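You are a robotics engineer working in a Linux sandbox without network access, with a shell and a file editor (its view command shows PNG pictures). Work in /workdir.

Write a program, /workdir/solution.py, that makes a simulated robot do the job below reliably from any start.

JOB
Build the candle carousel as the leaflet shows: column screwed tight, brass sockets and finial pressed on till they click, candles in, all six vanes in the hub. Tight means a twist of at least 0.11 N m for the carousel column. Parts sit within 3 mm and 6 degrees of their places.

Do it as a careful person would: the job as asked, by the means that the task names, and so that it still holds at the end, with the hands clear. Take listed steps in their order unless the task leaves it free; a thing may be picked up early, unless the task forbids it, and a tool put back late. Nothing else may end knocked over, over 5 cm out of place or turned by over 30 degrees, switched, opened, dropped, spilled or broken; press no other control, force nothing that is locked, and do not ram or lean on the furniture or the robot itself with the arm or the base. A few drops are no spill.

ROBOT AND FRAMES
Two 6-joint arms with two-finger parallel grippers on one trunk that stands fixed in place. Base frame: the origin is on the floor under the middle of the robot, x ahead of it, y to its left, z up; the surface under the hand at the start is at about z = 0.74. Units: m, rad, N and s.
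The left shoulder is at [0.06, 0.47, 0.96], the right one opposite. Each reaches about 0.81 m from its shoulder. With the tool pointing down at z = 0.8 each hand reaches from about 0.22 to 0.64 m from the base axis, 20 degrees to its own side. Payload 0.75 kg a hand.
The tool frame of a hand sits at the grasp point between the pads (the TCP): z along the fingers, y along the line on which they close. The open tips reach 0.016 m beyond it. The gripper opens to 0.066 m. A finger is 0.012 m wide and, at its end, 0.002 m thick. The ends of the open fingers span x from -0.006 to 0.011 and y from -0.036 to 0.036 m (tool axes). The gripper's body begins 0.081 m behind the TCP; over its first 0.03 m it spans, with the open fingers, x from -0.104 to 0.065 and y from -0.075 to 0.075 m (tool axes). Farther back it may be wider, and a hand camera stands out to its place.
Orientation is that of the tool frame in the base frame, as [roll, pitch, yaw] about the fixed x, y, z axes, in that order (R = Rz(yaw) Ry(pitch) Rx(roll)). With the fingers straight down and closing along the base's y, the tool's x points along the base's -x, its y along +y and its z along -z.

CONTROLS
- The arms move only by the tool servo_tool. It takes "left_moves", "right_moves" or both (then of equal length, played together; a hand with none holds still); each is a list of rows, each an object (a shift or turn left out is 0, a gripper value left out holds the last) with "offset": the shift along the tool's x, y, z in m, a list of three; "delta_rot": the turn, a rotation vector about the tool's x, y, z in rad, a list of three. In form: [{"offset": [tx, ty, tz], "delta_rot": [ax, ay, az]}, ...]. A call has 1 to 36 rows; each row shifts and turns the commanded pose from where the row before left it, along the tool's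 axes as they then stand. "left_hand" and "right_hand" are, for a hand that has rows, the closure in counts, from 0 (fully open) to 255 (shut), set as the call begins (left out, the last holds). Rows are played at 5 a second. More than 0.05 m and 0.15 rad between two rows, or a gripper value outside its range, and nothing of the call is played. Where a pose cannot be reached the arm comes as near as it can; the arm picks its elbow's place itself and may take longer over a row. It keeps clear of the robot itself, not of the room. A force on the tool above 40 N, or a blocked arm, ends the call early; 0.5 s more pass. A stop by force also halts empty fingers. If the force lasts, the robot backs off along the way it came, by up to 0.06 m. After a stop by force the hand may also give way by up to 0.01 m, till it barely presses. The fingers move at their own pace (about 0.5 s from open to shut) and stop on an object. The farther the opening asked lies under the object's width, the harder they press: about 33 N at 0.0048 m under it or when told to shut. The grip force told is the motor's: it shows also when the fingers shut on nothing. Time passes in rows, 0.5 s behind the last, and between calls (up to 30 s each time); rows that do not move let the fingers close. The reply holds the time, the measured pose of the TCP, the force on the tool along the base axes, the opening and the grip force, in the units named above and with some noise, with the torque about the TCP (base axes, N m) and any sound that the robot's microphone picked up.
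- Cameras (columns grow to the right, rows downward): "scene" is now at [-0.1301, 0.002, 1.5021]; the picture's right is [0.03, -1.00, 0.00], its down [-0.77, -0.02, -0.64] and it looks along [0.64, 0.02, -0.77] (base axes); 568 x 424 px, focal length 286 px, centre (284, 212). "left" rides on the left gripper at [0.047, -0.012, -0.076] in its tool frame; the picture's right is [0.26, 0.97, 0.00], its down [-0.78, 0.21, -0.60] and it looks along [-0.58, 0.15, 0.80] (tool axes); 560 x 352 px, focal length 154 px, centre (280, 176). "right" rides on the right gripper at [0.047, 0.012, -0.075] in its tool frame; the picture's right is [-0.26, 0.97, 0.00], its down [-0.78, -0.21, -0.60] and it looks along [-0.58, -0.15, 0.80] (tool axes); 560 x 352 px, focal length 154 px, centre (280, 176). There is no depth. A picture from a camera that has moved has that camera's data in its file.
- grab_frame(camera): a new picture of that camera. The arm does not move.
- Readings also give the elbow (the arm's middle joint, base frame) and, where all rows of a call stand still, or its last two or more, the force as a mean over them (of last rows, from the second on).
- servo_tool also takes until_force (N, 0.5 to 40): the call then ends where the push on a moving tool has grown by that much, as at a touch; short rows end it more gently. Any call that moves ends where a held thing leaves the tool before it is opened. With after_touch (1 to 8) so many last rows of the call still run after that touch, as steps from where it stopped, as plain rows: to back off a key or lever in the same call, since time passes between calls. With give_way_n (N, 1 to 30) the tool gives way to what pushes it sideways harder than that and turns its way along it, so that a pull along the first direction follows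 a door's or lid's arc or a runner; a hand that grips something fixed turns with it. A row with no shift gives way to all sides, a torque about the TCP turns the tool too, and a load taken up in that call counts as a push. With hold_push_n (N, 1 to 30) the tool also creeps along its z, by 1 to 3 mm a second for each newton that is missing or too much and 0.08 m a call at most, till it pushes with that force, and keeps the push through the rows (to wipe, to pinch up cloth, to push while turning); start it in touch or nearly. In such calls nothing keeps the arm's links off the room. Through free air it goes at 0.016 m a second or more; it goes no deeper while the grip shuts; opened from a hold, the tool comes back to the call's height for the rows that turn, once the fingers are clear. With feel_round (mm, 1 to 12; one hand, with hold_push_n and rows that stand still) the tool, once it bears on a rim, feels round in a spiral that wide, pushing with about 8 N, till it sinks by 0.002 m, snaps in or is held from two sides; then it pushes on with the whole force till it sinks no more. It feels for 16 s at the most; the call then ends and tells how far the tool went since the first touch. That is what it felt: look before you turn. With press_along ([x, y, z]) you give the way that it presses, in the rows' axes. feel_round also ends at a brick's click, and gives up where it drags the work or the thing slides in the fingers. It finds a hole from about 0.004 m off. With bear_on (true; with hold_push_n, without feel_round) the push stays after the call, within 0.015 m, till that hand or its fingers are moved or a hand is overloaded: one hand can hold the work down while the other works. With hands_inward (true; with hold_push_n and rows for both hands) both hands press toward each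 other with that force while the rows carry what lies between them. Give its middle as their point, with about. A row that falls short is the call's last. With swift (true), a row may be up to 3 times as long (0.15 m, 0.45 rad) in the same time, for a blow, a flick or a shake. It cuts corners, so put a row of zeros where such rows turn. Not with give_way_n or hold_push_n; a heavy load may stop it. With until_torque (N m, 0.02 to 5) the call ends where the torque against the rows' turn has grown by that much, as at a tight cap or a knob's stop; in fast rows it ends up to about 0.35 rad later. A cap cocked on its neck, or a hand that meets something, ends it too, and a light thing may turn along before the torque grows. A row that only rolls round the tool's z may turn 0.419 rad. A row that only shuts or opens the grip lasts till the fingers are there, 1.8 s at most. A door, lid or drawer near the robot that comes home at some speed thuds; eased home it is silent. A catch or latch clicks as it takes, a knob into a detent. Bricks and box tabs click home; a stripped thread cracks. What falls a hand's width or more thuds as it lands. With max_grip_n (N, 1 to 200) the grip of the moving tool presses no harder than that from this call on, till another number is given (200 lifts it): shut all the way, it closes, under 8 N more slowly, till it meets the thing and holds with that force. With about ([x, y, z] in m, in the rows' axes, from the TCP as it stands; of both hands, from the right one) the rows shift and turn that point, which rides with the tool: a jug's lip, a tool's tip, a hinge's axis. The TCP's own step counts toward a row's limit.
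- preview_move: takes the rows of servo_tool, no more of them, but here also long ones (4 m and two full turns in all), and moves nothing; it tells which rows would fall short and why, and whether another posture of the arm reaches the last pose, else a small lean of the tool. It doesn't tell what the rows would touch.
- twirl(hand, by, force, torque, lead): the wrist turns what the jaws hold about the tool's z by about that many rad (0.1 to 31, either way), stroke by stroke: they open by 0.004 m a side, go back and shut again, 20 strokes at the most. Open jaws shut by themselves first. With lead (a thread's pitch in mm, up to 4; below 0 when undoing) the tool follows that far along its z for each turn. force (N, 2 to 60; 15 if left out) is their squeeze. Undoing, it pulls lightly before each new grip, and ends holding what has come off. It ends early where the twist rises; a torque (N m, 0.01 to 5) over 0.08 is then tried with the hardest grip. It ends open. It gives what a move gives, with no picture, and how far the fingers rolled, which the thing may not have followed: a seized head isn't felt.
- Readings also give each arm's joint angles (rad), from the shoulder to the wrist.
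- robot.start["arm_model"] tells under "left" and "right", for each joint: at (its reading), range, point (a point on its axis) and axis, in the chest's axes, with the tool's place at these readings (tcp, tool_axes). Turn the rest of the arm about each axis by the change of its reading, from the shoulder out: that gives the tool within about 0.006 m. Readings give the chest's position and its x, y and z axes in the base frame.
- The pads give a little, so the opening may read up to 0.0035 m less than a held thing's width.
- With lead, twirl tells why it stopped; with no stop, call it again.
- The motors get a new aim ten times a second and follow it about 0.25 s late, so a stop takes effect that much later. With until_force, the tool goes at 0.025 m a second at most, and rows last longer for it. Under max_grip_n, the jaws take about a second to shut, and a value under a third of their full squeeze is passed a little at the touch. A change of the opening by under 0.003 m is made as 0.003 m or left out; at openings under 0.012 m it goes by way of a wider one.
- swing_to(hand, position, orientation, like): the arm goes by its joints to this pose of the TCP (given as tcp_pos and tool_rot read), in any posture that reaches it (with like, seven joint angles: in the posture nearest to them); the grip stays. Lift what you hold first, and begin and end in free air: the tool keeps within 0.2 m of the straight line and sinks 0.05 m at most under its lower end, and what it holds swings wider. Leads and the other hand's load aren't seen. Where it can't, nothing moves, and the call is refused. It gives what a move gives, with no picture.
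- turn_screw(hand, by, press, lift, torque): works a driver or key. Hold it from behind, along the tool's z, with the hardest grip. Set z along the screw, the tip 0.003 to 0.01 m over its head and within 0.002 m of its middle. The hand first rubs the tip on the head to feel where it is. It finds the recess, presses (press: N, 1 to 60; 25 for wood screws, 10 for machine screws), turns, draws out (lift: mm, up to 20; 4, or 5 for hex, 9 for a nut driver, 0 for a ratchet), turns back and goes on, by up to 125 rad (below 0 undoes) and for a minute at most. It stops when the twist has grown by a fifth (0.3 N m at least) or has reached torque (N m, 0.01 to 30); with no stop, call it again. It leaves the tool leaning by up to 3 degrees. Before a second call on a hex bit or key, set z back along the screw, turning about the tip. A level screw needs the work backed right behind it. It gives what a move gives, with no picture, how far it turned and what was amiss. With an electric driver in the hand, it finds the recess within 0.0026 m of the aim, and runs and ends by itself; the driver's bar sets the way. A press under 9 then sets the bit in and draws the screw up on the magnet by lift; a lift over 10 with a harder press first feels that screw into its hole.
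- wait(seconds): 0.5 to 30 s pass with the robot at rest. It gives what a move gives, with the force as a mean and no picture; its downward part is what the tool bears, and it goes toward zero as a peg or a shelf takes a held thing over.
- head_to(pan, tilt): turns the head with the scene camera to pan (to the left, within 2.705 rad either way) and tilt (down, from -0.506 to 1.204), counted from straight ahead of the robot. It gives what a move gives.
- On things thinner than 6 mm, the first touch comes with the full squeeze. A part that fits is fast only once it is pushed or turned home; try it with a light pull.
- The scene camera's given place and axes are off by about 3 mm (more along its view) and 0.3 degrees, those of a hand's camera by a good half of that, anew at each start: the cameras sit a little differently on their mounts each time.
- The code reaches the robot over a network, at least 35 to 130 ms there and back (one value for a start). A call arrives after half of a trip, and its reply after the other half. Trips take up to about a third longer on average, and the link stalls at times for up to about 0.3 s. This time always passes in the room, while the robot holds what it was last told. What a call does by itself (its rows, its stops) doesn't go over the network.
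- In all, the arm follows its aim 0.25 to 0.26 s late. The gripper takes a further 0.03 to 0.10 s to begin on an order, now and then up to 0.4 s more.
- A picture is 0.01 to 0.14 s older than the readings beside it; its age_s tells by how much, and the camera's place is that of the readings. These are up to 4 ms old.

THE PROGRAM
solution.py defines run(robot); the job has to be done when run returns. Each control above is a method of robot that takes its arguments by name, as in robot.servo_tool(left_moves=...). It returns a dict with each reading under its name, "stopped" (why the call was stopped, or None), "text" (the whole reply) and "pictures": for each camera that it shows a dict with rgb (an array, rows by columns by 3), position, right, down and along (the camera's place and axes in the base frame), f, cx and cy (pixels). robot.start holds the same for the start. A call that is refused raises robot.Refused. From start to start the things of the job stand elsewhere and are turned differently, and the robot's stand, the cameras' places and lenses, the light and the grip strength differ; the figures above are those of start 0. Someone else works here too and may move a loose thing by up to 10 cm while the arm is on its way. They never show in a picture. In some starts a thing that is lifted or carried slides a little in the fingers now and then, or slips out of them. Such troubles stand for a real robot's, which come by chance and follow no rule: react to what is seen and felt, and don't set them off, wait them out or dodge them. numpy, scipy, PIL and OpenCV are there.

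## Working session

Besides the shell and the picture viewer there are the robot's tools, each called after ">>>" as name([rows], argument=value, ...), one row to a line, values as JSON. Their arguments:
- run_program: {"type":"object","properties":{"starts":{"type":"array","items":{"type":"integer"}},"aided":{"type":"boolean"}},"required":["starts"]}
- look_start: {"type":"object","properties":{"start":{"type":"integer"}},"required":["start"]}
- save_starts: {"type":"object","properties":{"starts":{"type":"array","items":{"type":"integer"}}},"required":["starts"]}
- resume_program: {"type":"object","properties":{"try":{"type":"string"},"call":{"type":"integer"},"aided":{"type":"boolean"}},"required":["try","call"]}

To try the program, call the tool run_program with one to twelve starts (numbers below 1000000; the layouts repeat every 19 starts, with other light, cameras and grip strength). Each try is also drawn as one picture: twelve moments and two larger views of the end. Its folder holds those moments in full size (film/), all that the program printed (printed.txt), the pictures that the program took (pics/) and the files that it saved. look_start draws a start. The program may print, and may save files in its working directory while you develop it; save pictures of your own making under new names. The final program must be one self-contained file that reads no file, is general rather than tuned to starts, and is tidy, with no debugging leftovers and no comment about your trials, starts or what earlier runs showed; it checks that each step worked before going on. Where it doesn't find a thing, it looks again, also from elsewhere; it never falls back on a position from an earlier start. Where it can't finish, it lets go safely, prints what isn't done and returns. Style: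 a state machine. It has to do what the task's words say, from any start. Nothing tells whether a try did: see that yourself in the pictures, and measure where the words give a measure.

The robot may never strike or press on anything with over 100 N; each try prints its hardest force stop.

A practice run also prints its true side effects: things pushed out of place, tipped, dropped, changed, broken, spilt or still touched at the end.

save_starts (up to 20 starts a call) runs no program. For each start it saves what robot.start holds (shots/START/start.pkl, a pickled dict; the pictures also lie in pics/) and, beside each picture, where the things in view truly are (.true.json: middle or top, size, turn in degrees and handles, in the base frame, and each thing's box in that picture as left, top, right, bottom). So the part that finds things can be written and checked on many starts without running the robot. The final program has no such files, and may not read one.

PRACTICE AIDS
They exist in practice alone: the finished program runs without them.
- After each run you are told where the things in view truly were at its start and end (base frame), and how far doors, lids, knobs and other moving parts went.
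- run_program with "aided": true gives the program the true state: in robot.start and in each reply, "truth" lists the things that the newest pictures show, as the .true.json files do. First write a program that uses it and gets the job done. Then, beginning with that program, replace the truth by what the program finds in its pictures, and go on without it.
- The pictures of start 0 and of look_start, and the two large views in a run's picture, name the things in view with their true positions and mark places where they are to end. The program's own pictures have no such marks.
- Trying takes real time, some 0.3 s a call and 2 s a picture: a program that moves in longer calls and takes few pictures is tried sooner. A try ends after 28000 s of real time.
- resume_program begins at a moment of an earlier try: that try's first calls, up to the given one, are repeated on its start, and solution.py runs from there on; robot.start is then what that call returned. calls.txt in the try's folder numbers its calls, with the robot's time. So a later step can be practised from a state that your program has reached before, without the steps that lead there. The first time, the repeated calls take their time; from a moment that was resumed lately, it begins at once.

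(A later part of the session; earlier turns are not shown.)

```bash
cd /workdir/dev; cat ma_bench.py
```

```text
# ------------------------------------------------------ the things in view

FAMILIES = (('hub',), ('candle',), ('vane',), ('column',), ('socket', 'finial'))
UPRIGHT = (0.004, 0.004, 0.001, 0.003, 0.003, 0.1)


class Bench:
    """What is known of the things on the table, and the looking that keeps it so."""

    def __init__(self, body, rng):
        self.body, self.rng, self.palette = body, rng, Palette()
        self.mat, self.fixtures, self.loose = None, [], []
        self.parts = carousel(np.eye(4))
        self.foot, self.built, self.begun = self.parts[0], self.parts[:1], set()

    def things(self, without=None):
        return [thing for thing in self.fixtures + self.built + self.loose if thing is not without]

    def space(self, without=None):
        return Space(self.body.gripper, self.mat, self.things(without))

    def around(self, thing):
        """The shapes and poses of the other things near one."""
        return [(other.shape, other.T) for other in self.things(thing)
                if other.shape.depth_outside(apply(inv(other.T), thing.middle)) < thing.shape.radius + 0.1]

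    def free_slots(self):
        return [part for part in self.parts if part not in self.built]

    def missing(self):
        """The kinds of the parts whose whereabouts are not known."""
        kinds = collections.Counter(part.kind for part in self.parts)
        kinds.subtract(thing.kind for thing in self.built + self.loose)
        return list(kinds.elements())

    def look_over(self, space, centre, half, count):
        """Pictures by both hands of a stretch of the table, given in the mat's frame."""
        low, high = np.maximum(centre - half, (-0.21, -0.48)), np.minimum(centre + half, (0.26, 0.58))
        spots = box(*(np.arange(a, b + 0.001, 0.03) for a, b in zip(low, high)), (0,))
        views = []
        for arm in sorted(self.body.arms.values(), key=lambda arm: arm is not self.body.busy):
            own = spots[spots[:, 1] * arm.chain.side < 0.12]
            if len(own) > 0.3 * len(spots):
                postures = lookouts(arm, space, apply(self.mat.T, own), count, self.rng, self.mat.T[2, 3] + 0.12)
                views += self.body.look_from(arm, postures, space)
        return views

    def survey(self):
        """Find the mat, calibrate the arms on pictures of it, and find what stands and lies there."""
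        body, level = self.body, TABLE_HEIGHT + MAT_THICKNESS
        scene = View('scene', body.robot.grab_frame(camera='scene')['pictures']['scene'])
        fit = find_level(self.palette, [scene], SHAPES['mat'], shift(0.48, 0, level), (0.2, 0.35), 0.2, self.rng)
        mat = self.mat = Thing('mat', fit.T)
        pixels = np.stack(np.meshgrid(*map(np.arange, scene.near.shape[::-1])), -1)
        scene.near[apply(inv(mat.T), scene.on_level(pixels, TABLE_HEIGHT))[..., 0] < -0.23] = 0
        racks = Thing('racks', np.eye(4), mat)
        self.fixtures = [racks, Thing('other kit', np.eye(4), mat), Thing('trunk', np.eye(4))]
        likely = [Thing('leaflet', shift(0.16, y, -MAT_THICKNESS), mat) for y in (-0.15, 0.15)] \
            + [Thing('candle', T, mat) for T in RACK_PLACES['candle']]
        views = self.look_over(Space(body.gripper, mat, self.fixtures + likely), np.zeros(2), 1.0, 14)
        body.rig.calibrate([scene] + views)
        mat.place = levelled(refine(mat.shape, mat.T, views, reach=(12, 9, 7, 5, 4, 3, 2), spread=(0.02, 0.05)).T, level)
        self.palette.balance([scene] + views, mat)
        self.find_foot(views)
        polish(body.rig, [scene] + views, [[mat, racks], [self.foot]])
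        for arm in body.arms.values():
            arm.goal = arm.q
        guess = mat.T @ shift(0.23, 0, -MAT_THICKNESS)
        fit = find_level(self.palette, [scene] + views, SHAPES['leaflet'], guess, (0.1, 0.35), 0.3, self.rng)
        self.fixtures.append(Thing('leaflet', fit.T))
        self.search(views, np.zeros(2), 1.0)

    def find_foot(self, views):
        fit = find_level(self.palette, views, self.foot.shape, self.mat.T, (0.2, 0.35), 0, self.rng)
        T = turn_to_pins(self.palette, views, fit.T)
        self.foot.place = levelled(alike(T, self.foot.T, 4), self.mat.T[2, 3])

    def searcher(self, views, centre, half, without=None):
        low, high = np.maximum(centre - half, (-0.24, -0.6)), np.minimum(centre + half, (0.29, 0.58))
        corners = apply(self.mat.T, box(*zip(low, high), (-0.009, 0.051)))
        return Search(self.palette, views, self.mat, self.things(without), corners.min(0), corners.max(0), self.rng)

    def search(self, views, centre, half):
        """Look for the missing parts within a stretch of the table."""
        search = self.searcher(views, centre, half)
        for family in FAMILIES:
            kinds = [kind for kind in self.missing() if kind in family]
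            if kinds:
                seeds = [(kinds[0], self.mat.T @ T) for T in RACK_PLACES.get(kinds[0], ())]
                fits = search.find(kinds, seeds)
                self.loose += [Thing(fit.kind, fit.T) for fit in fits]
                log('found', [(fit.kind, round(fit.worth, 2)) for fit in fits], 'of', len(kinds))  #dev

    def seek(self, place, half, count):
        """Take new pictures around a place, and look in them for the missing parts."""
        centre = apply(inv(self.mat.T), place)[:2]
        views = self.look_over(self.space(), centre, half, count)
        self.refit_mat(views)
        self.search(views, centre, half + 0.05)

    def refit_mat(self, views):
        fit = refine(self.mat.shape, self.mat.T, views, (), [(SHAPES['racks'], np.eye(4))],
                     reach=(16, 12, 9, 6, 4, 3, 2, 1.5), spread=(0.02, 0.02, 1e-4, 1e-4, 1e-4, 0.05))
        log('mat', round(fit.score, 2), round(fit.seen), change(self.mat.T, fit.T, self.foot.shape))  #dev
        if fit.score > 0.35:
            self.mat.place = levelled(fit.T, self.mat.T[2, 3])

    def refit(self, thing, views):
        """Bring a loose part's pose up to date from close pictures; false if they do not show it there."""
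        if thing is self.foot:
            return self.refit_built(thing, views)
        search = self.searcher(views, apply(inv(self.mat.T), thing.middle)[:2], thing.shape.radius + 0.035, thing)
        fits = [search.fit(thing.kind, thing.T[None], ())]
        if fits[0].worth < 1.3 or thing.shape.radius < 0.03:
            fits += [search.fit(thing.kind, search.guesses(thing.shape, cells, [1000, 700, 500, 500]))
                     for cells in itertools.islice(search.leads(thing.shape), 1)]
        fit = max(fits, key=lambda fit: fit.worth + 0.02 * (fit is fits[0]))
        log('refit', thing.kind, [round(f.worth, 2) for f in fits], change(thing.T, fit.T, thing.shape))  #dev
        note('refit', views, [(thing.shape, fit.T)])  #dev
        if fit.worth > 0.9:
            thing.place = alike(fit.T, thing.T, thing.shape.order)
        return fit.worth > 0.9

    def fit_built(self, part, views, guesses=None):
        """The best fit for a part of the carousel from some guesses; by default, from where it should be."""
        others = self.around(part)
        return max((refine(part.shape, T, views, others, reach=(5, 4, 3, 2, 1.5, 1.2), spread=UPRIGHT)
                    for T in ([part.T] if guesses is None else guesses)), key=lambda fit: fit.score * min(fit.seen, 60))

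    def shows(self, slot, views):
        """Whether pictures show a part in a slot. Where they leave doubt, what was thought before holds."""
        fit = self.fit_built(slot, views)
        log('audit', slot.kind, slot in self.built, round(fit.score, 2), round(fit.seen), change(slot.T, fit.T, slot.shape), truth(slot))  #dev
        if slot in self.built:
            return fit.score > 0.27 or fit.seen < 30
        return fit.score > 0.42 and fit.seen > 30 and norm(fit.T[:3, 3] - slot.T[:3, 3]) < 0.004

    def refit_built(self, part, views):
        """Bring the carousel's pose up to date from close pictures of one of its parts.
        False if they do not show the part, or if it may have turned from one slot to the next."""
        self.foot.place = levelled(self.foot.T, self.mat.T[2, 3])
        guesses = part.T @ turn(2, {'hub': np.linspace(-0.45, 0.45, 7), 'foot': [0, -0.1, 0.1]}.get(part.kind, [0]))
        fit = self.fit_built(part, views, guesses)
        if fit.score < 0.5:
            fit = self.fit_built(part, views, [fit.T, *np.vstack(shift(ring(0.006, 0, 6))[:, None] @ guesses)])
        log('built', part.kind, round(fit.score, 2), round(fit.seen), change(part.T, fit.T, part.shape), truth(Thing(part.kind, fit.T)))  #dev
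        note('built', views, [(part.shape, fit.T)])  #dev
        if fit.score < 0.35 or fit.seen < 15:
            return False
        spin = inv(part.T) @ alike(part.T, fit.T, 0) if part.shape.order else np.eye(4)
        self.foot.place = shift(fit.T[:3, 3] - part.T[:3, 3]) @ self.foot.T
        part.place = part.place @ spin
        return norm(rotvec(spin)) < 0.3 or not any(other.host is part for other in self.built)

    def follow_spin(self, hub, view):
        """Bring the hub's turn up to date from one close picture."""
        fit = self.fit_built(hub, [view], hub.T @ turn(2, [0, -0.1, 0.1]))
        log('spin', round(fit.score, 2), round(fit.seen), change(hub.T, fit.T, hub.shape), truth(Thing('hub', fit.T)))  #dev
        if fit.score > 0.4 and fit.seen > 20:
            hub.place = hub.place @ inv(hub.T) @ alike(hub.T, fit.T, 0)

    def align(self, slot, views):
        """Turn the foot or the hub so that slots like this one line up with a part that is seen on it."""
        host = slot.host
        axis = [(part.shape, part.T) for part in self.built if part.kind in ('column', 'hub')]
        fit = max((refine(slot.shape, T, views, axis, reach=(6, 4, 2.5, 1.5), spread=UPRIGHT)
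                   for T in host.T @ turn(2, np.arange(48) * np.pi / 24) @ slot.place), key=lambda fit: fit.score * min(fit.seen, 60))
        seen, due = (np.arctan2(*apply(inv(host.T) @ T, slot.shape.middle)[1::-1]) for T in (fit.T, slot.T))
        log('align', slot.kind, round(fit.score, 2), round(fit.seen), deg(wrap(seen - due, 2 * np.pi / host.shape.order)))  #dev
        if fit.score > 0.38:
            host.place = host.place @ turn(2, wrap(seen - due, 2 * np.pi / host.shape.order))

    def refind_carousel(self):
        """Look for the carousel anew, with the turn of its foot and its hub, and see what is on it."""
        space, centre = self.space(), self.foot.middle
        arm = self.body.busy or min(self.body.arms.values(), key=lambda arm: norm(arm.chain.shoulder - centre))
        targets = np.vstack([centre + ring(0.1, 0, 8)] + [part.middle for part in self.built])
        self.audit(self.body.look_from(arm, lookouts(arm, space, targets, 6, self.rng, centre[2] + 0.1, 0.028), space))

    def audit(self, views):
        self.refit_mat(views)
        self.find_foot(views)
        self.begun |= {part.kind for part in self.built + self.free_slots()[:1]}
        slots = [slot for slot in self.parts[1:] if slot.kind in self.begun]
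        for slot in {slot.kind: slot for slot in slots}.values():
            if slot.kind == 'hub':
                self.refit_built(slot, views)
            elif slot.kind in ('socket', 'vane'):
                self.align(slot, views)
        there = [self.foot]
        for slot in reversed(slots):
            if slot in there or self.shows(slot, views):
                there += [slot, slot.host]
        self.built = [part for part in self.parts if part in there]
        note('audit', views, [(part.shape, part.T) for part in self.built])  #dev
```

```bash
cd /workdir/dev; cat m6_arm.py m7_way.py
```

```text
# -------------------------------------------------------------------- arms

class Trouble(Exception):
    """A step did not go as it was meant to."""


class Arm:
    """Moves one arm in true joint angles, allowing for reading errors and the joints' play."""

    STIFFNESS = np.array([43.0, 265.0, 227.0, 60.0, 60.0, 10.0])
    SCATTER = np.array([0.7, 3.0, 4.0, 2.0, 2.5, 2.0]) / 1000
    JOINT_SETS = np.array(list(itertools.product((0, 1), repeat=6)))

    def __init__(self, robot, hand, rig, gripper):
        self.robot, self.hand, self.rig, self.gripper = robot, hand, rig, gripper
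        self.chain = rig.chain[hand]
        self.play = np.array([[-3, -42, -11, -3.5, -3.5, -3.5], [3, -3, 4, 3.5, 4, 3.5]]) / 1000
        self.heading, self.lag, self.heard = np.zeros(6), np.zeros(6), ''
        self.depths, self.sample, self.load, self.pace = {}, robot.start['pictures'][hand], None, 1.0
        self.note(robot.start)
        self.aim, self.goal = read_pose(robot.start, hand), self.q

    def note(self, reply):
        self.reply = reply
        self.heard += ''.join(word for word in ('snap', 'click') if word in reply.get('text', ''))
        self.readings = read_joints(reply, self.hand)
        self.opening = reply[self.hand + '_gripper_width']
        self.force = np.array(reply.get(self.hand + '_mean force', reply[self.hand + '_ft_force']))
        return reply

    @property
    def T(self):
        return self.chain.correction(self.readings) @ read_pose(self.reply, self.hand)

    @property
    def q(self):
        rough = self.readings + self.chain.offsets(self.readings)
        fine = self.chain.inverse_near(self.T, rough)
        return fine if np.all(abs(fine - rough) < 0.01) else rough

    @property
    def empty(self):
        return self.opening < 0.004

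    @property
    def seat(self):
        return self.chain.seat @ pose(self.chain.error[6:9], self.chain.error[9:12])

    def lens(self, picture=None):
        """A view of this hand's camera that knows what the fingers now hide."""
        view = View(self.hand, picture or self.sample, self.readings, round(self.opening / 5e-4) * 5e-4)
        if view.opening not in self.depths:
            self.depths = dict(list(self.depths.items())[-5:])
            self.depths[view.opening] = self.gripper.finger_depths(view, self.seat)
        view.near = self.depths[view.opening]
        return view

    def look(self):
        view = self.lens(self.robot.grab_frame(camera=self.hand)['pictures'][self.hand])
        view.T, view.hiders = self.rig.true_camera(view), [(self.load[0], self.T @ self.load[1])] if self.load else []
        return view

    def rows(self, aims):
        """Rows that take the commanded pose through these true joint angles."""
        if not np.all(self.chain.allowed(aims, -0.05)):
            raise Trouble('a pose is out of reach')
        rows = []
        for T in self.chain.forward(aims - self.chain.offsets(aims)):
            start = self.aim
            count = int(max(norm(T[:3, 3] - start[:3, 3]) / 0.048, norm(rotvec(T @ inv(start))) / 0.147)) + 1
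            for k in range(count):
                step = inv(self.aim) @ blend(start, T, (k + 1) / count)
                offset, spin = step[:3, 3].round(4), rotvec(step).round(3)
                self.aim = self.aim @ pose(offset, spin)
                rows.append({'offset': offset.tolist(), 'delta_rot': spin.tolist()})
        return rows

    def send(self, rows, opening=None, **options):
        if opening is not None:
            options[self.hand + '_hand'] = int(np.clip(np.interp(opening, [0, 0.0015, 0.066], [255, 252, 0]), 0, 255))
        for first in range(0, len(rows), 36):
            self.note(self.robot.servo_tool(**{self.hand + '_moves': rows[first:first + 36]}, **options))
            if self.reply['stopped']:
                self.aim, self.goal = read_pose(self.reply, self.hand), self.q
                raise Trouble(self.reply['stopped'])
        return self.reply

    def rest(self, count=1, **options):
        return self.send([{'offset': [0, 0, 0]}] * count, **options)

    def follow(self, path, trim=0.0, rest=0, **options):
        """Run along true joint angles through free air, leading each joint by its play."""
        aims, run = [], np.zeros(6)
        for q in path:
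            step = q - self.goal
            heading = np.where(abs(step) > 0.0015, np.sign(step), self.heading)
            run = np.where(heading == self.heading, run, 0) + abs(step)
            self.heading, self.goal = heading, q
            self.lag = self.play.mean(0) + 0.45 * heading * np.ptp(self.play, axis=0) + trim
            aims.append(q + self.lag)
        reply = self.send(self.rows(np.array(aims)) + [{'offset': [0, 0, 0]}] * rest, **options)
        lag = aims[-1] - self.q
        if np.all(abs(lag) < 0.08) and not np.any(trim) and self.load is None:
            for j in np.flatnonzero(run[:3] > 0.06):
                edge = int(self.heading[j] > 0)
                self.play[edge, j] += 0.25 * (lag[j] - self.play[edge, j])
        return reply

    def line(self, A, B, step=0.02):
        """True joint angles along the straight way between two poses."""
        count = int(max(norm(B[:3, 3] - A[:3, 3]) / step, norm(rotvec(B @ inv(A))) / 0.12)) + 1
        return self.chain.inverse(np.array([blend(A, B, (k + 1) / count) for k in range(count)]))

    def sweep(self, a, b):
        """True joint angles along the straight way between two postures."""
        fine = a + np.linspace(0, 1, 41)[:, None] * (b - a)
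        T = self.chain.forward(fine)
        cost = np.maximum(norm(np.diff(T[:, :3, 3], axis=0)) / 0.04, norm(rotvec(T[1:] @ inv(T[:-1]))) / 0.135)
        cost = np.r_[0, np.cumsum(np.maximum(cost, abs(b - a).max() / 40 / 0.16) + 1e-9)] / (self.pace if self.load else 1)
        count = int(cost[-1]) + 1
        return a + np.interp(np.arange(1, count + 1) / count * cost[-1], cost, np.linspace(0, 1, 41))[:, None] * (b - a)

    def glide(self, T, step=0.02, **options):
        return self.follow(self.line(self.chain.forward(self.goal), T, step), **options)

    def ease(self, *poses):
        """Glide from pose to pose, making up each time for what was missed the time before."""
        trim = 0.0
        for T in poses:
            self.glide(T, 0.012, trim=trim, rest=2)
            trim = trim + 0.8 * np.clip(self.goal - self.q, -0.02, 0.02)

    def rates(self, point):
        """How a point of the tool frame moves and turns with each joint (6 x 6)."""
        T, moved = self.chain.forward(self.q), self.chain.forward(self.q + 1e-6 * np.eye(6))
        return np.c_[apply(moved, point) - apply(T, point), rotvec(moved @ inv(T))].T / 1e-6

    def nudge(self, change, lead=0.0, rest=2):
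        """Change some joints a little; the others get aims in the middle of their play, which holds them."""
        before, heading = self.q, np.sign(change)
        self.lag = self.play.mean(0) + 0.5 * heading * np.ptp(self.play, axis=0)
        aim = before + change + self.lag + lead
        self.send(self.rows(aim[None]) + [{'offset': [0, 0, 0]}] * rest)
        self.goal, self.heading = self.q, heading
        return self.q - before

    def settle(self, T, point=Gripper.TIP, within=(0.0004, 0.0012, 0.015), tries=14):
        """Bring a point of the tool frame onto its mark at T, within (across, up, turn)."""
        weight, leads = 1 / np.repeat(within, (2, 1, 3)), np.zeros((3, 6))
        for attempt in range(tries + 1):
            miss = np.r_[apply(T, point) - apply(self.T, point), rotvec(T @ inv(self.T))] * weight
            if max(norm(miss[:2]), abs(miss[2]), norm(miss[3:])) < 1 + 0.1 * attempt:
                break
            if norm(self.force) > 20:
                raise Trouble('the hand has met something')
            if attempt == tries:
                break
            J = self.rates(point) * weight[:, None] * self.SCATTER
            options = J * self.JOINT_SETS[:, None]
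            across = np.swapaxes(options, 1, 2)
            changes = np.linalg.solve(across @ options + 0.003 * np.eye(6), (across @ miss)[..., None])[..., 0]
            cost = norm(changes @ J.T - miss) ** 2 + 0.003 * norm(changes) ** 2 + 0.3 * self.JOINT_SETS @ np.sum(J * J, 0)
            change = (changes * self.JOINT_SETS)[1 + cost[1:].argmin()] * self.SCATTER
            ways = np.sign(change).astype(int), np.arange(6)
            short = change - self.nudge(change, leads[ways])
            leads[ways] += 0.3 * (change != 0) * np.clip(short, -3 * self.SCATTER, 3 * self.SCATTER)
        return miss / weight

    def sink(self, point, level, first=0.0025):
        """Lower a point of the tool frame by the shoulder alone, to a level or till it is held up. Gives its place."""
        aim = height = apply(self.T, point)[2]
        steps = itertools.chain([first], itertools.repeat(0.0025))
        while height > level + 0.0005 and height - aim < 0.003:
            aim = max(min(aim, height) - next(steps), level - 0.0031)
            self.nudge(np.eye(6)[1] * (aim - height) / self.rates(point)[2, 1])
            height = apply(self.T, point)[2]
        return apply(self.T, point)

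    def steer(self, aim, steps, rest):
        """Take the joints' aims evenly from where they are to new ones."""
        before = self.chain.inverse_near(self.aim, self.readings)
        before = before + self.chain.offsets(before)
        self.send(self.rows(np.linspace(before, aim, steps + 1)[1:]) + [{'offset': [0, 0, 0]}] * rest)

    def bear(self, T, force=(0, 0, 0), point=Gripper.TIP, steps=2, rest=1):
        """Go on to T with the lag that the joints now have, bearing on a point with a force."""
        q = self.chain.inverse(T)
        rates = (apply(self.chain.forward(q + 1e-5 * np.eye(6)), point) - apply(T, point)) / 1e-5
        self.steer(q + self.lag + rates @ np.asarray(force, float) / self.STIFFNESS, steps, rest)
        self.goal = q

    def press(self, axis, most):
        """Press down harder and harder, keeping the fingertips over a point: up to a force, or less after a click."""
        T = self.T
        for force in (5, 10, 15, 20, 24, 28, 31, 34, 37, 40):
            drift = apply(self.T, Gripper.TIP) - axis
            T = shift(*(-0.6 * drift[:2]), self.T[2, 3] - T[2, 3]) @ T
            self.bear(T, -force * EZ, rest=2)
            log('press', force, mm(apply(self.T, Gripper.TIP) - axis), self.force, mm(self.opening), deg(angle_between(self.T[:3, 2], -EZ)), self.heard)  #dev
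            if max(norm(self.force), 0.76 * force) > (0.7 * most if self.heard else most):
                break
        self.nudge(np.zeros(6), rest=1)

    def roll(self, T, force):
        """Turn the wrist on to a pose while bearing down with a force."""
        q = self.chain.inverse(T)
        aim = q + self.play.mean(0)
        aim[1] = q[1] + self.play[1, 1] - force * self.rates(np.zeros(3))[2, 1] / self.STIFFNESS[1]
        self.steer(aim, 4, 2)
        self.goal = self.q

    def resync(self):
        """Make the commanded pose known again, after calls that have shifted it by themselves."""
        q = self.q + self.play.mean(0)
        q = q - self.chain.offsets(q)
        self.aim, self.goal = self.chain.forward(q), self.q
        self.note(self.robot.swing_to(hand=self.hand, position=self.aim[:3, 3].tolist(), like=np.insert(q, 2, 0).tolist(),
                                      orientation=Rotation.from_matrix(self.aim[:3, :3]).as_euler('xyz').tolist()))

# ------------------------------------------------------ routes and lookouts

def strain(chain, q):
    """How awkward postures are; infinite where the arm cannot take them."""
    with np.errstate(invalid='ignore'):
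        cost = (np.maximum(0, 0.9 - q[..., 2]) / 0.45) ** 2 + (np.maximum(0, 0.6 - q[..., 4]) / 0.3) ** 2 \
            + (np.maximum(0, q[..., 4] - 1.8) / 0.3) ** 2 + 0.3 * np.maximum(0, abs(q[..., 3]) - 1.2) ** 2 \
            + (np.maximum(0, q[..., 2] - 2.4) / 0.3) ** 2 + 0.02 * q[..., 5] ** 2
        fine = chain.allowed(q, 0.04) & (q[..., 2] > 0.42) & (q[..., 4] > 0.22) & (abs(q[..., 0]) < 1.9)
    return np.where(fine, cost, np.inf)


def route(arm, space, goal, rng, slope, margin=0.022):
    """Postures to pass on a clear way to a goal posture; None if there is none.
    From the little room that there may be at its ends, the room must grow at a slope up to the margin."""
    chain, ends = arm.chain, np.array([arm.goal, goal])
    room = np.array(list(space.gaps(chain, ends, arm.opening, arm.load)))
    levers = np.array([0.55, 0.55, 0.35, 0.12, 0.2, 0.11])

    def apart(a, b):
        return norm((a[:, None] - b) * levers)

    def clear(postures):
        needs = np.minimum(margin, np.min(room + slope * apart(postures, ends), 1) - 0.003)
        return all(gap >= need for gap, need in zip(space.gaps(chain, postures, arm.opening, arm.load), needs))

    def between(a, b):
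        count = int(norm((b - a) * levers) / 0.012) + 1
        return a + rng.permutation(np.arange(0.5, count))[:, None] / count * (b - a)

    if clear(between(*ends)):
        return ends[1:]
    sizes = np.linspace(0.06, 1, 30)[:, None, None]
    raised = chain.inverse(shift(sizes * rng.uniform([-0.1, -0.1, 0.05], [0.1, 0.1, 0.25], (30, 2, 3))) @ chain.forward(ends))
    drawn_in = ends + sizes * rng.uniform([-0.35, -0.9, -0.1, 0, 0, 0], [0.35, -0.1, 0.7, 0, 0, 0], (30, 2, 6))
    vias = np.vstack([raised[np.isfinite(strain(chain, raised))], *np.clip(drawn_in, chain.LOW + 0.15, chain.HIGH - 0.05)])
    stops = np.array([*ends] + [q for q in vias if clear(q[None])])
    lengths, checked = apart(stops, stops) + 0.04, set()
    for _ in range(1500):
        before, way = csgraph.dijkstra(lengths, indices=1, return_predecessors=True)[1], [0]
        if before[0] < 0:
            break
        while way[-1] != 1:
            way.append(before[way[-1]])
        for a, b in zip(way, way[1:]):
            if (a, b) not in checked and not clear(between(stops[a], stops[b])):
                lengths[a, b] = lengths[b, a] = np.inf
                break
            checked.add((a, b))
        else:
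            return stops[way[1:]]
    return None


def sight(arm, tools, targets):
    """For tool poses, the targets' offsets from the camera and whether it would see them."""
    cameras = tools @ arm.seat
    local = apply(inv(cameras), targets)
    lens = arm.lens()
    pixels = local[..., :2] / np.maximum(local[..., 2:], 1e-3) * lens.f + lens.centre
    inside = np.all(abs(pixels - lens.centre) < lens.centre - 12, -1)
    if arm.load:
        shape, H = arm.load
        inside &= ~shape.hides(H, arm.seat[:3, 3], apply(inv(tools), targets).reshape(-1, 3)).reshape(inside.shape)
    return targets - cameras[:, None, :3, 3], inside & lens.sees(pixels, local[..., 2])


def tour(arm, postures):
    """The postures in a short order, from where the arm is."""
    order = [arm.goal]
    while postures:
        order.append(postures.pop(int(np.argmin(norm((np.array(postures) - order[-1]) * [3, 3, 2, 1, 1, 1])))))
    return order[1:]


def glances(arm, space, T, targets, count, rng):
    """Postures near a tool pose, with the tool turned the same, whose pictures fix the targets' place best."""
    tools = T @ shift(rng.uniform([-0.06, -0.06, -0.07], [0.05, 0.06, 0.0], (400, 3)))
    postures = arm.chain.inverse(tools)
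    keep = strain(arm.chain, postures) < strain(arm.chain, arm.chain.inverse(T)) + 1
    postures, (offsets, seen) = postures[keep], sight(arm, tools[keep], targets)
    way = unit(offsets.mean(1))
    gains = (seen.mean(1) ** 2 / norm(offsets.mean(1)) ** 2)[:, None, None] * (np.eye(3) - way[:, :, None] * way[:, None])
    known, chosen, free = 0.5 * np.eye(3), [], np.ones(len(postures), bool)
    while len(chosen) < count and free.any():
        best = np.where(free, np.trace(np.linalg.inv(known + gains), axis1=1, axis2=2), np.inf).argmin()
        free[best] = False
        if next(space.gaps(arm.chain, postures[best][None], arm.opening, arm.load)) > 0.016:
            free &= norm(way - way[best]) > 0.12
            known = known + gains[best]
            chosen.append(postures[best])
    return tour(arm, chosen)


def lookouts(arm, space, targets, count, rng, lowest, margin=0.03):
    """Postures whose pictures together cover the targets, in a short order."""
    chain, n = arm.chain, 2500
    aims = targets[rng.integers(len(targets), size=n)]
    radial = np.arctan2(*(aims - chain.shoulder)[:, 1::-1].T)
    tools = hand_pose(aims, radial + rng.uniform(-1, 1, n), rng.uniform(0, 0.75, n), rng.uniform(-np.pi, np.pi, n))
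    rays = unit(np.c_[rng.uniform(-0.7, 0.7, n), rng.uniform(-0.9, -0.2, n), np.ones(n)]) * rng.uniform(0.17, 0.36, (n, 1))
    tools = tools @ shift(-apply(arm.seat, rays))
    postures = chain.inverse(tools)
    keep = (strain(chain, postures) < 1.0) & (tools[:, 2, 3] > lowest)
    tools, postures = tools[keep], postures[keep]
    offsets, seen = sight(arm, tools, targets)
    detail = seen * np.maximum(0, -unit(offsets)[..., 2]) ** 2 * (0.2 / np.maximum(norm(offsets), 0.2)) ** 2
    covered, chosen, open_ = np.full(len(targets), 0.15), [], np.ones(len(tools), bool)
    while len(chosen) < count and open_.any():
        best = np.where(open_, np.sum(1 / covered - 1 / (covered + detail), 1), -1).argmax()
        open_[best] = False
        if next(space.gaps(chain, postures[best][None], arm.opening, arm.load)) >= margin:
            open_ &= norm(tools[:, :3, 3] - tools[best, :3, 3]) > 0.04
            covered += detail[best]
            chosen.append(postures[best])
    return tour(arm, chosen)


class Body:
    """Both arms. One works while the other waits out at its side."""

    def __init__(self, robot, rng):
        self.robot, self.rng, self.rig, self.gripper = robot, rng, Rig(robot.start), Gripper()
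        self.arms, self.busy = {hand: Arm(robot, hand, self.rig, self.gripper) for hand in HANDS}, None

    @staticmethod
    def waiting_posture(arm):
        return arm.chain.inverse(hand_pose([0.25, -0.66 * arm.chain.side, 1.05], -0.7 * arm.chain.side, 0.1))

    def travel(self, arm, posture, space, **options):
        if self.busy is not arm:
            self.park(space)
            arm.resync()
        self.busy = arm
        if not np.isfinite(strain(arm.chain, posture)):
            raise Trouble('a pose is out of reach')
        for slope in (0.25, 0.1, 0.03):
            stops = route(arm, space, posture, self.rng, slope)
            if stops is not None:
                if slope < 0.25: log('route slope', slope)  #dev
                path = [q for a, b in zip([arm.goal, *stops], stops) for q in [*arm.sweep(a, b), b]]
                return arm.follow(path[:-1], **options)
        raise Trouble('there is no clear way')

    def park(self, space):
        if self.busy:
            self.travel(self.busy, self.waiting_posture(self.busy), space)
            self.busy = None

    def look_from(self, arm, postures, space):
        views = []
        for posture in postures:
            self.travel(arm, posture, space, rest=2)
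            views.append(arm.look())
        return views
```

```bash
cd /workdir/dev; cat m9_plan.py m5_parts.py
```

```text
# ---------------------------------------------------------------- planning

class Handling:
    """How one kind of part is held, lifted and set down. Lengths are given in mm, angles in degrees.

    holds: (pose between the pads in the part's frame, width, cost for mounting)
    rests: (direction that points down, cost) for setting it down between two grips
    """

    def __init__(self, holds, depth, steepest, rise, rests=(), squeeze=200, room=14, pace=1.0):
        self.holds, self.depth, self.steepest, self.rests = holds, depth / 1000, steepest, rests
        self.rise, self.squeeze, self.room, self.pace = rise / 1000, squeeze, room / 1000, pace


def at(x, z, roll=0, yaw=0):
    return turn(2, np.radians(yaw)) @ shift(x / 1000, 0, z / 1000) @ turn(0, np.radians(roll))


def tipped(degrees):
    return np.array([np.sin(np.radians(degrees)), 0, -np.cos(np.radians(degrees))])


HANDLING = {
    'foot': Handling([(at(0, 25, yaw=yaw), 8, 0) for yaw in range(0, 90, 15)], 4, 50, 24, pace=0.25),
    'column': Handling([(at(0, 45), 22, 0), (at(0, 70), 22, 0.4), (at(0, 124), 18, 1.5)], 7, 90, 30,
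                       [(tipped(91.2), 0.5), (-EZ, 1.5)]),
    'socket': Handling([(at(0, 20), 19.7, 0), (at(0, 2.5), 18, np.inf)], 4, 10, 25,
                       [(-EZ, 0), (tipped(57.2), 0.5), (tipped(109.4), 0.5)]),
    'candle': Handling([(at(0, 34), 13, 0), (at(0, 50), 13, 0.3)], 5, 60, 30, [(-EZ, 0.5), (tipped(90), 1)], squeeze=15),
    'hub': Handling([(at(0, 12, yaw=90), 47.7, 0)], 4, 40, 55, [(-EZ, 0), (EX, 2)], room=18),
    'vane': Handling([(at(14, 5.5), 9.8, 0), (at(25, 5.5), 9.8, 0.7), (at(25, 5.75, roll=90), 11.5, 4), (at(0, -8, yaw=90), 8, np.inf)],
                     4, 45, 45, [((0.17, 0.47, -0.87), 0), ((0.12, 0.74, -0.66), 1), ((-0.11, 0.99, -0.07), 2), ((-0.13, 0.96, 0.26), 3)]),
    'finial': Handling([(at(0, 9.5), 15.2, 0)], 4, 10, 40, [(-EZ, 0), (tipped(90), 1)]),
}


class Grips:
    """The tool poses for holding one kind of part, by class and by spin about the part's axis.
    The class stays the same while the part is held; the spin is free, as the part looks the same."""

    def __init__(self, gripper, kind):
        shape, handling = SHAPES[kind], HANDLING[kind]
        pitches = range(0, 181, 15) if shape.order != 1 else range(-170, 181, 10)
        pads, rows = shift(handling.depth * EZ - Gripper.TIP), []
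        for (hold, width, cost), pitch, side in itertools.product(handling.holds, pitches, (0, 1)):
            G = hold @ hand_pose(np.zeros(3), 0, np.radians(pitch), np.pi * side) @ pads
            local = apply(inv(G), shape.skin)
            local[:, 1] = abs(local[:, 1])
            if gripper.body(local).min() > 0.005 and gripper.finger_gap(local, width / 1000 + 0.003).min() > 0:
                steepness, in_sight = abs(pitch) / handling.steepest, apply(inv(G), -0.03 * EZ)[0] < 0.05
                rows.append((G, width / 1000, cost + 0.1 * side + steepness ** 2 if steepness <= 1 and in_sight else np.inf))
        poses, self.widths, self.mounting = map(np.array, zip(*rows))
        spins = shape.order or 24
        self.poses = turn(2, 2 * np.pi * np.arange(spins) / spins) @ poses[:, None]
        self.openings = np.minimum(self.widths + handling.room, Gripper.WIDEST)
        self.outlines = np.array([np.vstack([finger[:4] for finger in gripper.fingers(opening)] + [gripper.bulk])
                                  for opening in self.openings])


def turned_like(poses, T):
    return T is not None and np.sum(poses[..., :3, :3] * T[:3, :3], (-1, -2)) > 2.95


class Leg:
    """One carry: a hand takes a part with a grip and brings it to a pose, which may be its goal.
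    With a rough grip the part may turn as the fingers close, so it is carried the way it lay."""

    def __init__(self, hand, grip, width, opening, cost, target=None, final=False):
        self.hand, self.grip, self.width, self.opening, self.cost = hand, grip, width, opening, cost
        self.target, self.final, self.rough = target, final, target is None


class Planner:
    """Finds the cheapest chain of carries that brings a part to a goal, setting it down twice at most."""

    BACK, EXTRA_LEG = 0.04, 2.5

    def __init__(self, rig, gripper, rng):
        self.chains, self.gripper, self.rng = [rig.chain[hand] for hand in HANDS], gripper, rng
        self.grips = {kind: Grips(gripper, kind) for kind in HANDLING}

    def stops(self, kind, tools):
        """The poses that must be in reach with these: themselves, backed off, and lifted."""
        return np.array([tools, tools @ shift(0, 0, -self.BACK), shift(0, 0, HANDLING[kind].rise) @ tools])

    def reach_costs(self, kind, poses, mat):
        """How awkward each grip is for each hand, with the part at each pose."""
        grips = self.grips[kind]
        costs = np.full((len(poses), 2) + grips.poses.shape[:2], np.inf, np.float32)
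        p, c, s = np.nonzero(np.einsum('pi,csi->pcs', poses[:, 2, :3], grips.poses[..., :3, 2]) < 0.1)
        tools = poses[p] @ grips.poses[c, s]
        margins = np.where(grips.outlines[0, :, 2] > 0, -0.0005, 0.005)
        clear = np.concatenate([np.all(heights(mat, apply(tools[k:k + 9000], grips.outlines[c[k:k + 9000]])) > margins, 1)
                                for k in range(0, len(tools) + 1, 9000)])
        p, c, s, tools = p[clear], c[clear], s[clear], tools[clear]
        slant = 0.6 * (np.arccos(-tools[:, 2, 2].clip(-1, 1)) / 0.8) ** 2 + 2 * tools[:, 2, 1] ** 2
        for k, chain in enumerate(self.chains):
            costs[p, k, c, s] = strain(chain, chain.inverse(self.stops(kind, tools))).mean(0) + slant
        return costs

    def crowding(self, kind, space, chain, tool, width, opening):
        """The cost of the little room that the hand has on its way to and from a grip."""
        gap = np.inf
        for size, tools in ((opening, tool @ shift(0, 0, np.linspace(0, -self.BACK, 4))),
                            (width, shift(0, 0, np.array([0, 0.5, 1]) * HANDLING[kind].rise) @ tool)):
            for gap in itertools.accumulate(space.gaps(chain, chain.inverse(tools), size), min, initial=gap):
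                if gap < 0.0009:
                    return np.inf
        return 0.002 / gap - 0.07

    def resting_places(self, kind, space, rests=None, most=700):
        """Poses on the mat with room around them, and their costs."""
        shape, n = SHAPES[kind], 12 * most
        downs, costs = map(np.array, zip(*(rests or HANDLING[kind].rests)))
        choice = self.rng.integers(len(downs), size=n)
        poses = turn(2, self.rng.uniform(-np.pi, np.pi, n)) @ laid(unit(downs))[choice]
        spots = self.rng.uniform(-1, 1, (n, 2)) * MAT_HALF - apply(poses, shape.middle)[:, :2]
        poses = shift(*spots.T, -(poses[:, 2, :3] @ shape.corners.T).min(1)) @ poses
        outline = apply(poses, shape.skin[::len(shape.skin) // 25])[..., :2]
        gaps = cKDTree(apply(inv(space.mat), space.points)[:, :2]).query(outline, distance_upper_bound=0.08)[0].min(1)
        keep = np.flatnonzero((gaps > 0.018) & np.all(abs(outline) < MAT_HALF, (1, 2)))[:most]
        return space.mat @ poses[keep], costs[choice[keep]] + 0.02 / gaps[keep]

    def plan(self, thing, goal, here, there=None, favour=None):
        """The first carry toward a goal, or None. Given the room as it is going to be (`there`),
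        the part is only set aside, to where it can be taken from then."""
        kind, T = thing.kind, thing.T
        if not thing.shape.order:
            T = T @ turn(2, np.arctan2(T[2, 1], T[2, 0]))
        poses, extra = np.array([T, goal]), np.zeros(0)
        costs = self.reach_costs(kind, poses, here.mat)
        costs[0] -= turned_like(T @ self.grips[kind].poses, favour)
        checked = set()
        steps, cost = (None, np.inf) if there else self.cheapest(kind, poses, costs, extra, checked, here, here)
        if cost > self.EXTRA_LEG + 1.5 and HANDLING[kind].rests and np.isfinite(costs[0]).any():
            places, extra = self.resting_places(kind, there or here)
            poses, costs = np.vstack([poses, places]), np.vstack([costs, self.reach_costs(kind, places, here.mat)])
            steps, cost = self.cheapest(kind, poses, costs, extra + self.EXTRA_LEG, checked, here, there or here)
        if steps is None:
            return None
        grips, ((_, k, c, s), (p, _, _, spin)) = self.grips[kind], steps[:2]
        self.steps = steps, poses, costs  #dev
        grip = inv(thing.T) @ T @ grips.poses[c, s]
        return Leg(HANDS[k], grip, grips.widths[c], grips.openings[c], cost, poses[p] @ grips.poses[c, spin] @ inv(grip), p == 1)

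    def cheapest(self, kind, poses, costs, extra, checked, here, there):
        """Steps (pose, hand, class, spin) from pose 0 to pose 1. Room is checked only for steps that look best."""
        grips, best, found = self.grips[kind], costs.min(-1), (None, np.inf)
        for attempt in range(3000):
            holding, lying = [best[1] + grips.mounting], [np.full(len(extra), np.inf)]
            for _ in range(2):
                lying.append((best[2:] + holding[-1]).min((1, 2)) + extra)
                via = (best[2:] + lying[-1][:, None, None]).min(0, initial=np.inf)
                holding.append(np.minimum(holding[0], via))
            if there is not here:
                holding[2] = via
            cost = np.min(best[0] + holding[2])
            if cost + 0.01 * attempt >= found[1]:
                break
            steps, p = [], 0
            for level in (2, 1, 0):
                k, c = np.unravel_index(np.argmin(best[p] + holding[level]), best[p].shape)
                direct = grips.mounting[c] if level < 2 or there is here else np.inf
                after = int(np.argmin(best[:, k, c] + np.r_[np.inf, direct, lying[level]]))
                steps += [(n, k, c, costs[n, k, c].argmin()) for n in (p, after)]
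                p = after
                if p == 1:
                    break
            for p, k, c, s in sorted(set(steps) - checked):
                if np.isfinite(cost):
                    checked.add((p, k, c, s))
                    more = self.crowding(kind, there if p else here, self.chains[k], poses[p] @ grips.poses[c, s],
                                         grips.widths[c], grips.openings[c])
                    costs[p, k, c, s] += more
                    cost, best[p, k, c] = cost + more, costs[p, k, c].min()
            if cost < found[1]:
                found = steps, cost
        return found

    def rough_plan(self, thing, space, favour=None):
        """A carry for a part that lies where no proper grip reaches it, or None."""
        rng, n, best = self.rng, 12000, None
        holds, widths, _ = map(np.array, zip(*HANDLING[thing.kind].holds))
        surface = apply(thing.T, thing.shape.skin)
        for hand, chain in zip(HANDS, self.chains):
            choice, depths = rng.integers(len(holds), size=n), rng.uniform(0.001, 0.005, n)
            azimuths = np.arctan2(*(thing.middle - chain.shoulder)[1::-1]) + rng.normal(0, 0.8, n)
            tools = hand_pose((thing.T @ holds[choice])[:, :3, 3], azimuths, rng.uniform(0, 1, n), rng.uniform(-np.pi, np.pi, n))
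            tools = tools @ shift(np.c_[rng.normal(0, 0.0015, (n, 2)), depths] - Gripper.TIP)
            openings = np.minimum(widths[choice] / 1000 + rng.uniform(0.006, 0.022, n), Gripper.WIDEST)
            skews = tools[:, :3, 1] @ thing.T[:3, 0 if thing.shape.order == 1 else 2]
            costs = strain(chain, chain.inverse(self.stops(thing.kind, tools))).mean(0) + 8 * skews ** 2 + 0.005 / depths
            costs -= 2 * turned_like(tools, favour)
            for side in (-0.5, 0.5):
                costs[heights(space.mat, apply(tools @ shift(0, side * openings, 0), Gripper.TIP)) < 0] = np.inf
            for k in np.argsort(costs)[:2500]:
                if costs[k] < (best.cost if best else np.inf):
                    local = apply(shift(0, 0, np.arange(3) * 0.005) @ inv(tools[k]), surface)
                    gap, width = self.gripper.finger_gap(local, openings[k]).min(), widths[choice[k]] / 1000
                    if gap > 0.0015:
                        cost = costs[k] + 0.003 / gap + self.crowding(thing.kind, space, chain, tools[k], width, openings[k])
                        if cost < (best.cost if best else np.inf):
                            best = Leg(hand, inv(thing.T) @ tools[k], width, openings[k], cost)
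        return best

    def target(self, kind, arm, leg, space, targets, costs=0.0):
        """The best of some poses for the part as the hand now holds it, or None."""
        tools = targets @ (inv(arm.load[1]) if arm.load else leg.grip)
        costs = costs + strain(arm.chain, arm.chain.inverse(self.stops(kind, tools))).mean(0) + 2 * tools[:, 2, 2] + 2
        best, least = None, np.inf
        for k in np.argsort(costs)[:60]:
            if costs[k] < least:
                cost = costs[k] + self.crowding(kind, space, arm.chain, shift(0, 0, 0.002) @ tools[k], leg.width, leg.opening)
                best, least = (targets[k], cost) if cost < least else (best, least)
        return best

    def spot(self, thing, arm, leg, space):
        """A pose on the open mat, in easy reach, for a held part turned the way it lay; or None."""
        places, costs = self.resting_places(thing.kind, space, [(-thing.T[2, :3], 0)])
        far = np.maximum(norm((places[:, :3, 3] - arm.chain.shoulder)[:, :2]) - 0.46, 0)
        return self.target(thing.kind, arm, leg, space, places, 2 * costs + 15 * far)

# ------------------------------------------------------------------- parts

def vane_blade():
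    outline = [(36.3, 7.6), (92.5, 18.7), (99.3, 15.85), (103.7, 9.35)]
    flat = np.array([(x, side * y, z) for x, y in outline for side in (-1, 1) for z in (-1.45, 1.45)])
    return apply(shift(0, 0, 5.9) @ turn(0, np.radians(28.5)), flat)


TABLE_HEIGHT, MAT_THICKNESS, MAT_HALF = 0.74, 0.010, np.array([0.16, 0.39])
FOOT_HEIGHT, FOOT_RADIUS = 0.018, 0.081
PIN_PLACES = [pose((0.062 * np.cos(a), 0.062 * np.sin(a), FOOT_HEIGHT)) for a in np.pi / 4 + np.arange(4) * np.pi / 2]
VANE_PLACES = [turn(2, a) @ shift(0.01635, 0, 0.02) for a in np.arange(6) * np.pi / 3]
DROOP = turn(1, np.radians(3))
RACK_PLACES = {'vane': [shift(x, y, 0.0145) @ DROOP for x in (-0.135, 0.02) for y in (0.17, 0.245, 0.32)],
               'candle': [shift(x, -0.33, 0.0) for x in (-0.105, -0.035, 0.035, 0.105)]}
SLOTS = {'column': ('foot', [shift(0, 0, FOOT_HEIGHT)]), 'socket': ('foot', PIN_PLACES), 'candle': ('socket', [shift(0, 0, 0.0103)]),
         'hub': ('column', [shift(0, 0, 0.14)]), 'vane': ('hub', [T @ DROOP for T in VANE_PLACES]),
         'finial': ('column', [shift(0, 0, 0.170)])}
VANE_SWEEP = lathe(*itertools.product((0.092, 0.107, 0.122), (0.01, 0.032)), count=160)
SQUARE = np.array([[1, 1, 0], [-1, 1, 0], [-1, -1, 0], [1, -1, 0]])

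SHAPES = {
    'foot': Shape([('dark', lathe((85, 0), (85, 13.6), (80.8, 18), count=72)),
                   ('brass', lathe((3.9, 18), (3.9, 28.5), (2.8, 29.7), count=12))]
                  + [('brass', lathe((2.8, 18), (3.0, 23), (2.0, 24.2), count=12, centre=1000 * T[:2, 3]))
                     for T in PIN_PLACES], spacing=2.5, order=4),
    'column': Shape([('wood', lathe((15, 0), (15, 14), (11, 20))), ('wood', lathe((11, 20), (11, 95))),
                     ('wood', lathe((11, 95), (13.7, 102), (9, 110))), ('wood', lathe((9, 110), (9, 138))),
                     ('brass', lathe((8, 138), (8, 140))), (None, lathe((2.25, 140), (2.25, 179), (1, 180.3), count=12))],
                    [(ring(4, 0, 16), -EZ)], 2.0),
    'socket': Shape([('brass', lathe((9, 0), (9, 8))), ('brass', lathe((9, 7), (15, 9.3), (15, 10.3))),
                     ('brass', lathe((9.85, 10.3), (9.85, 24.9)))],
                    [(ring(6.8, 24.9), EZ), (ring(3.1, 0, 16), -EZ)], 1.0),
    'candle': Shape([('red', lathe((6.5, 0), (6.5, 61), (1.8, 71), count=24)), (None, lathe((0.9, 71), (0.9, 79), count=6))]),
    'hub': Shape([('dark', lathe((27.55, 0), (27.55, 20), count=6, phase=np.pi / 6))],
                 [(apply(T, SQUARE * 0.0039) * 1000, EZ) for T in VANE_PLACES] + [(ring(2.2, 20, 16), EZ)], 1.2, order=6),
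    'vane': Shape([('cream', vane_blade()), ('wood', box((-4.4, 39.7), (-4.9, 4.9), (0, 11.5))),
                   ('wood', box((-4, 4), (-4, 4), (-13, 0)))], order=1),
    'finial': Shape([('brass', lathe((7.6, 0), (7.6, 15.3), (6.15, 19), (2.35, 24), (0.4, 26)))],
                    [(ring(3.2, 0, 16), -EZ)], 1.0),
    'mat': Shape([('green', box((-160, 160), (-390, 390), (-10, 0)))], spacing=8),
    'racks': Shape([('wood', box((x - 12.5, x + 12.5), (157.5, 332.5), (0, 14))) for x in (-135, 20)]
                   + [('wood', box((-125, 125), (-349, -311), (0, 16))), ('wood', lathe((3, 0), (3, 10), count=8, centre=(108, -151)))],
                   spacing=2.5),
    'leaflet': Shape([('cream', slabs((1.5, (0, 150), (-210, 210)), (261, (150,), (-210, 210))))], spacing=6),
    'other kit': Shape([(None, box((72, 300), (430, 750), (-10, 0))), (None, box((130, 300), (445, 750), (0, 130)))], spacing=7),
    'trunk': Shape([(None, box((145, 175), (-700, 700), (760, 840)))], spacing=10),
}


class Thing:
    """A part or fixture, loose at a pose or riding at a place on its host."""

    def __init__(self, kind, place, host=None):
        self.kind, self.shape, self.place, self.host = kind, SHAPES[kind], place, host

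    @property
    def T(self):
        return self.place if self.host is None else self.host.T @ self.place

    @property
    def middle(self):
        return apply(self.T, self.shape.middle)


def carousel(T):
    """The finished carousel on a foot at T, in the order of building."""
    parts = [Thing('foot', T)]
    for kind, (host_kind, places) in SLOTS.items():
        parts += [Thing(kind, place, host) for host in parts if host.kind == host_kind for place in places]
    return parts


def heights(mat, points):
    """How high points lie over the table, or over the mat at its pose."""
    local = apply(inv(mat), points)
    return local[..., 2] + MAT_THICKNESS * ((abs(local[..., 0]) > MAT_HALF[0]) | (abs(local[..., 1]) > MAT_HALF[1]))


class Space:
    """The room around the things, as they stand at one moment."""

    def __init__(self, gripper, mat, things):
        self.gripper, self.mat = gripper, mat.T
        points = [apply(mat.T, mat.shape.points)] + [apply(t.T, t.shape.skin) for t in things if t is not mat]
        points += [apply(hub.T, VANE_SWEEP) for hub in {t.host for t in things if t.kind == 'vane' and t.host}]
        self.points = np.vstack(points).astype(np.float32)
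        self.tall = self.points[self.points[:, 2] > self.mat[2, 3] + 0.06]

    def part_gap(self, shape, T):
        near = self.points[norm(self.points - apply(T, shape.middle).astype(np.float32)) < shape.radius + 0.03]
        return shape.field(apply(inv(T), near)).min(initial=0.03)

    def gaps(self, chain, postures, opening, load=None):
        """The least clearance of the arm, and of a load (shape, pose in the tool), at each posture."""
        outline = np.vstack(self.gripper.fingers(opening))
        for elbow, wrist, tool in zip(*chain.frames(postures)):
            local = (self.points - tool[:3, 3].astype(np.float32)) @ tool[:3, :3].astype(np.float32)
            local = local[(abs(local[:, 0] + 0.02) < 0.13) & (abs(local[:, 1]) < 0.11) & (abs(local[:, 2] + 0.1) < 0.16)]
            local[:, 1] *= chain.side
            hand = np.minimum(self.gripper.finger_gap(local, opening), self.gripper.body(local))
            link = wrist[:3, 3] - elbow[:3, 3]
            along = np.clip((self.tall - elbow[:3, 3]) @ link / (link @ link), 0, 1)
            gap = min((hand + 0.035 * np.minimum(local[:, 2], 0)).min(initial=0.03),
                      norm(self.tall - elbow[:3, 3] - along[:, None] * link).min(initial=1) - Gripper.FOREARM - 0.01,
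                      heights(self.mat, apply(tool, outline)).min() + 0.002,
                      heights(self.mat, apply(tool, self.gripper.bulk)).min() - 0.004)
            if load is not None:
                shape, T = load[0], tool @ load[1]
                gap = min(gap, self.part_gap(shape, T), heights(self.mat, apply(T, shape.corners)).min())
            yield gap
```

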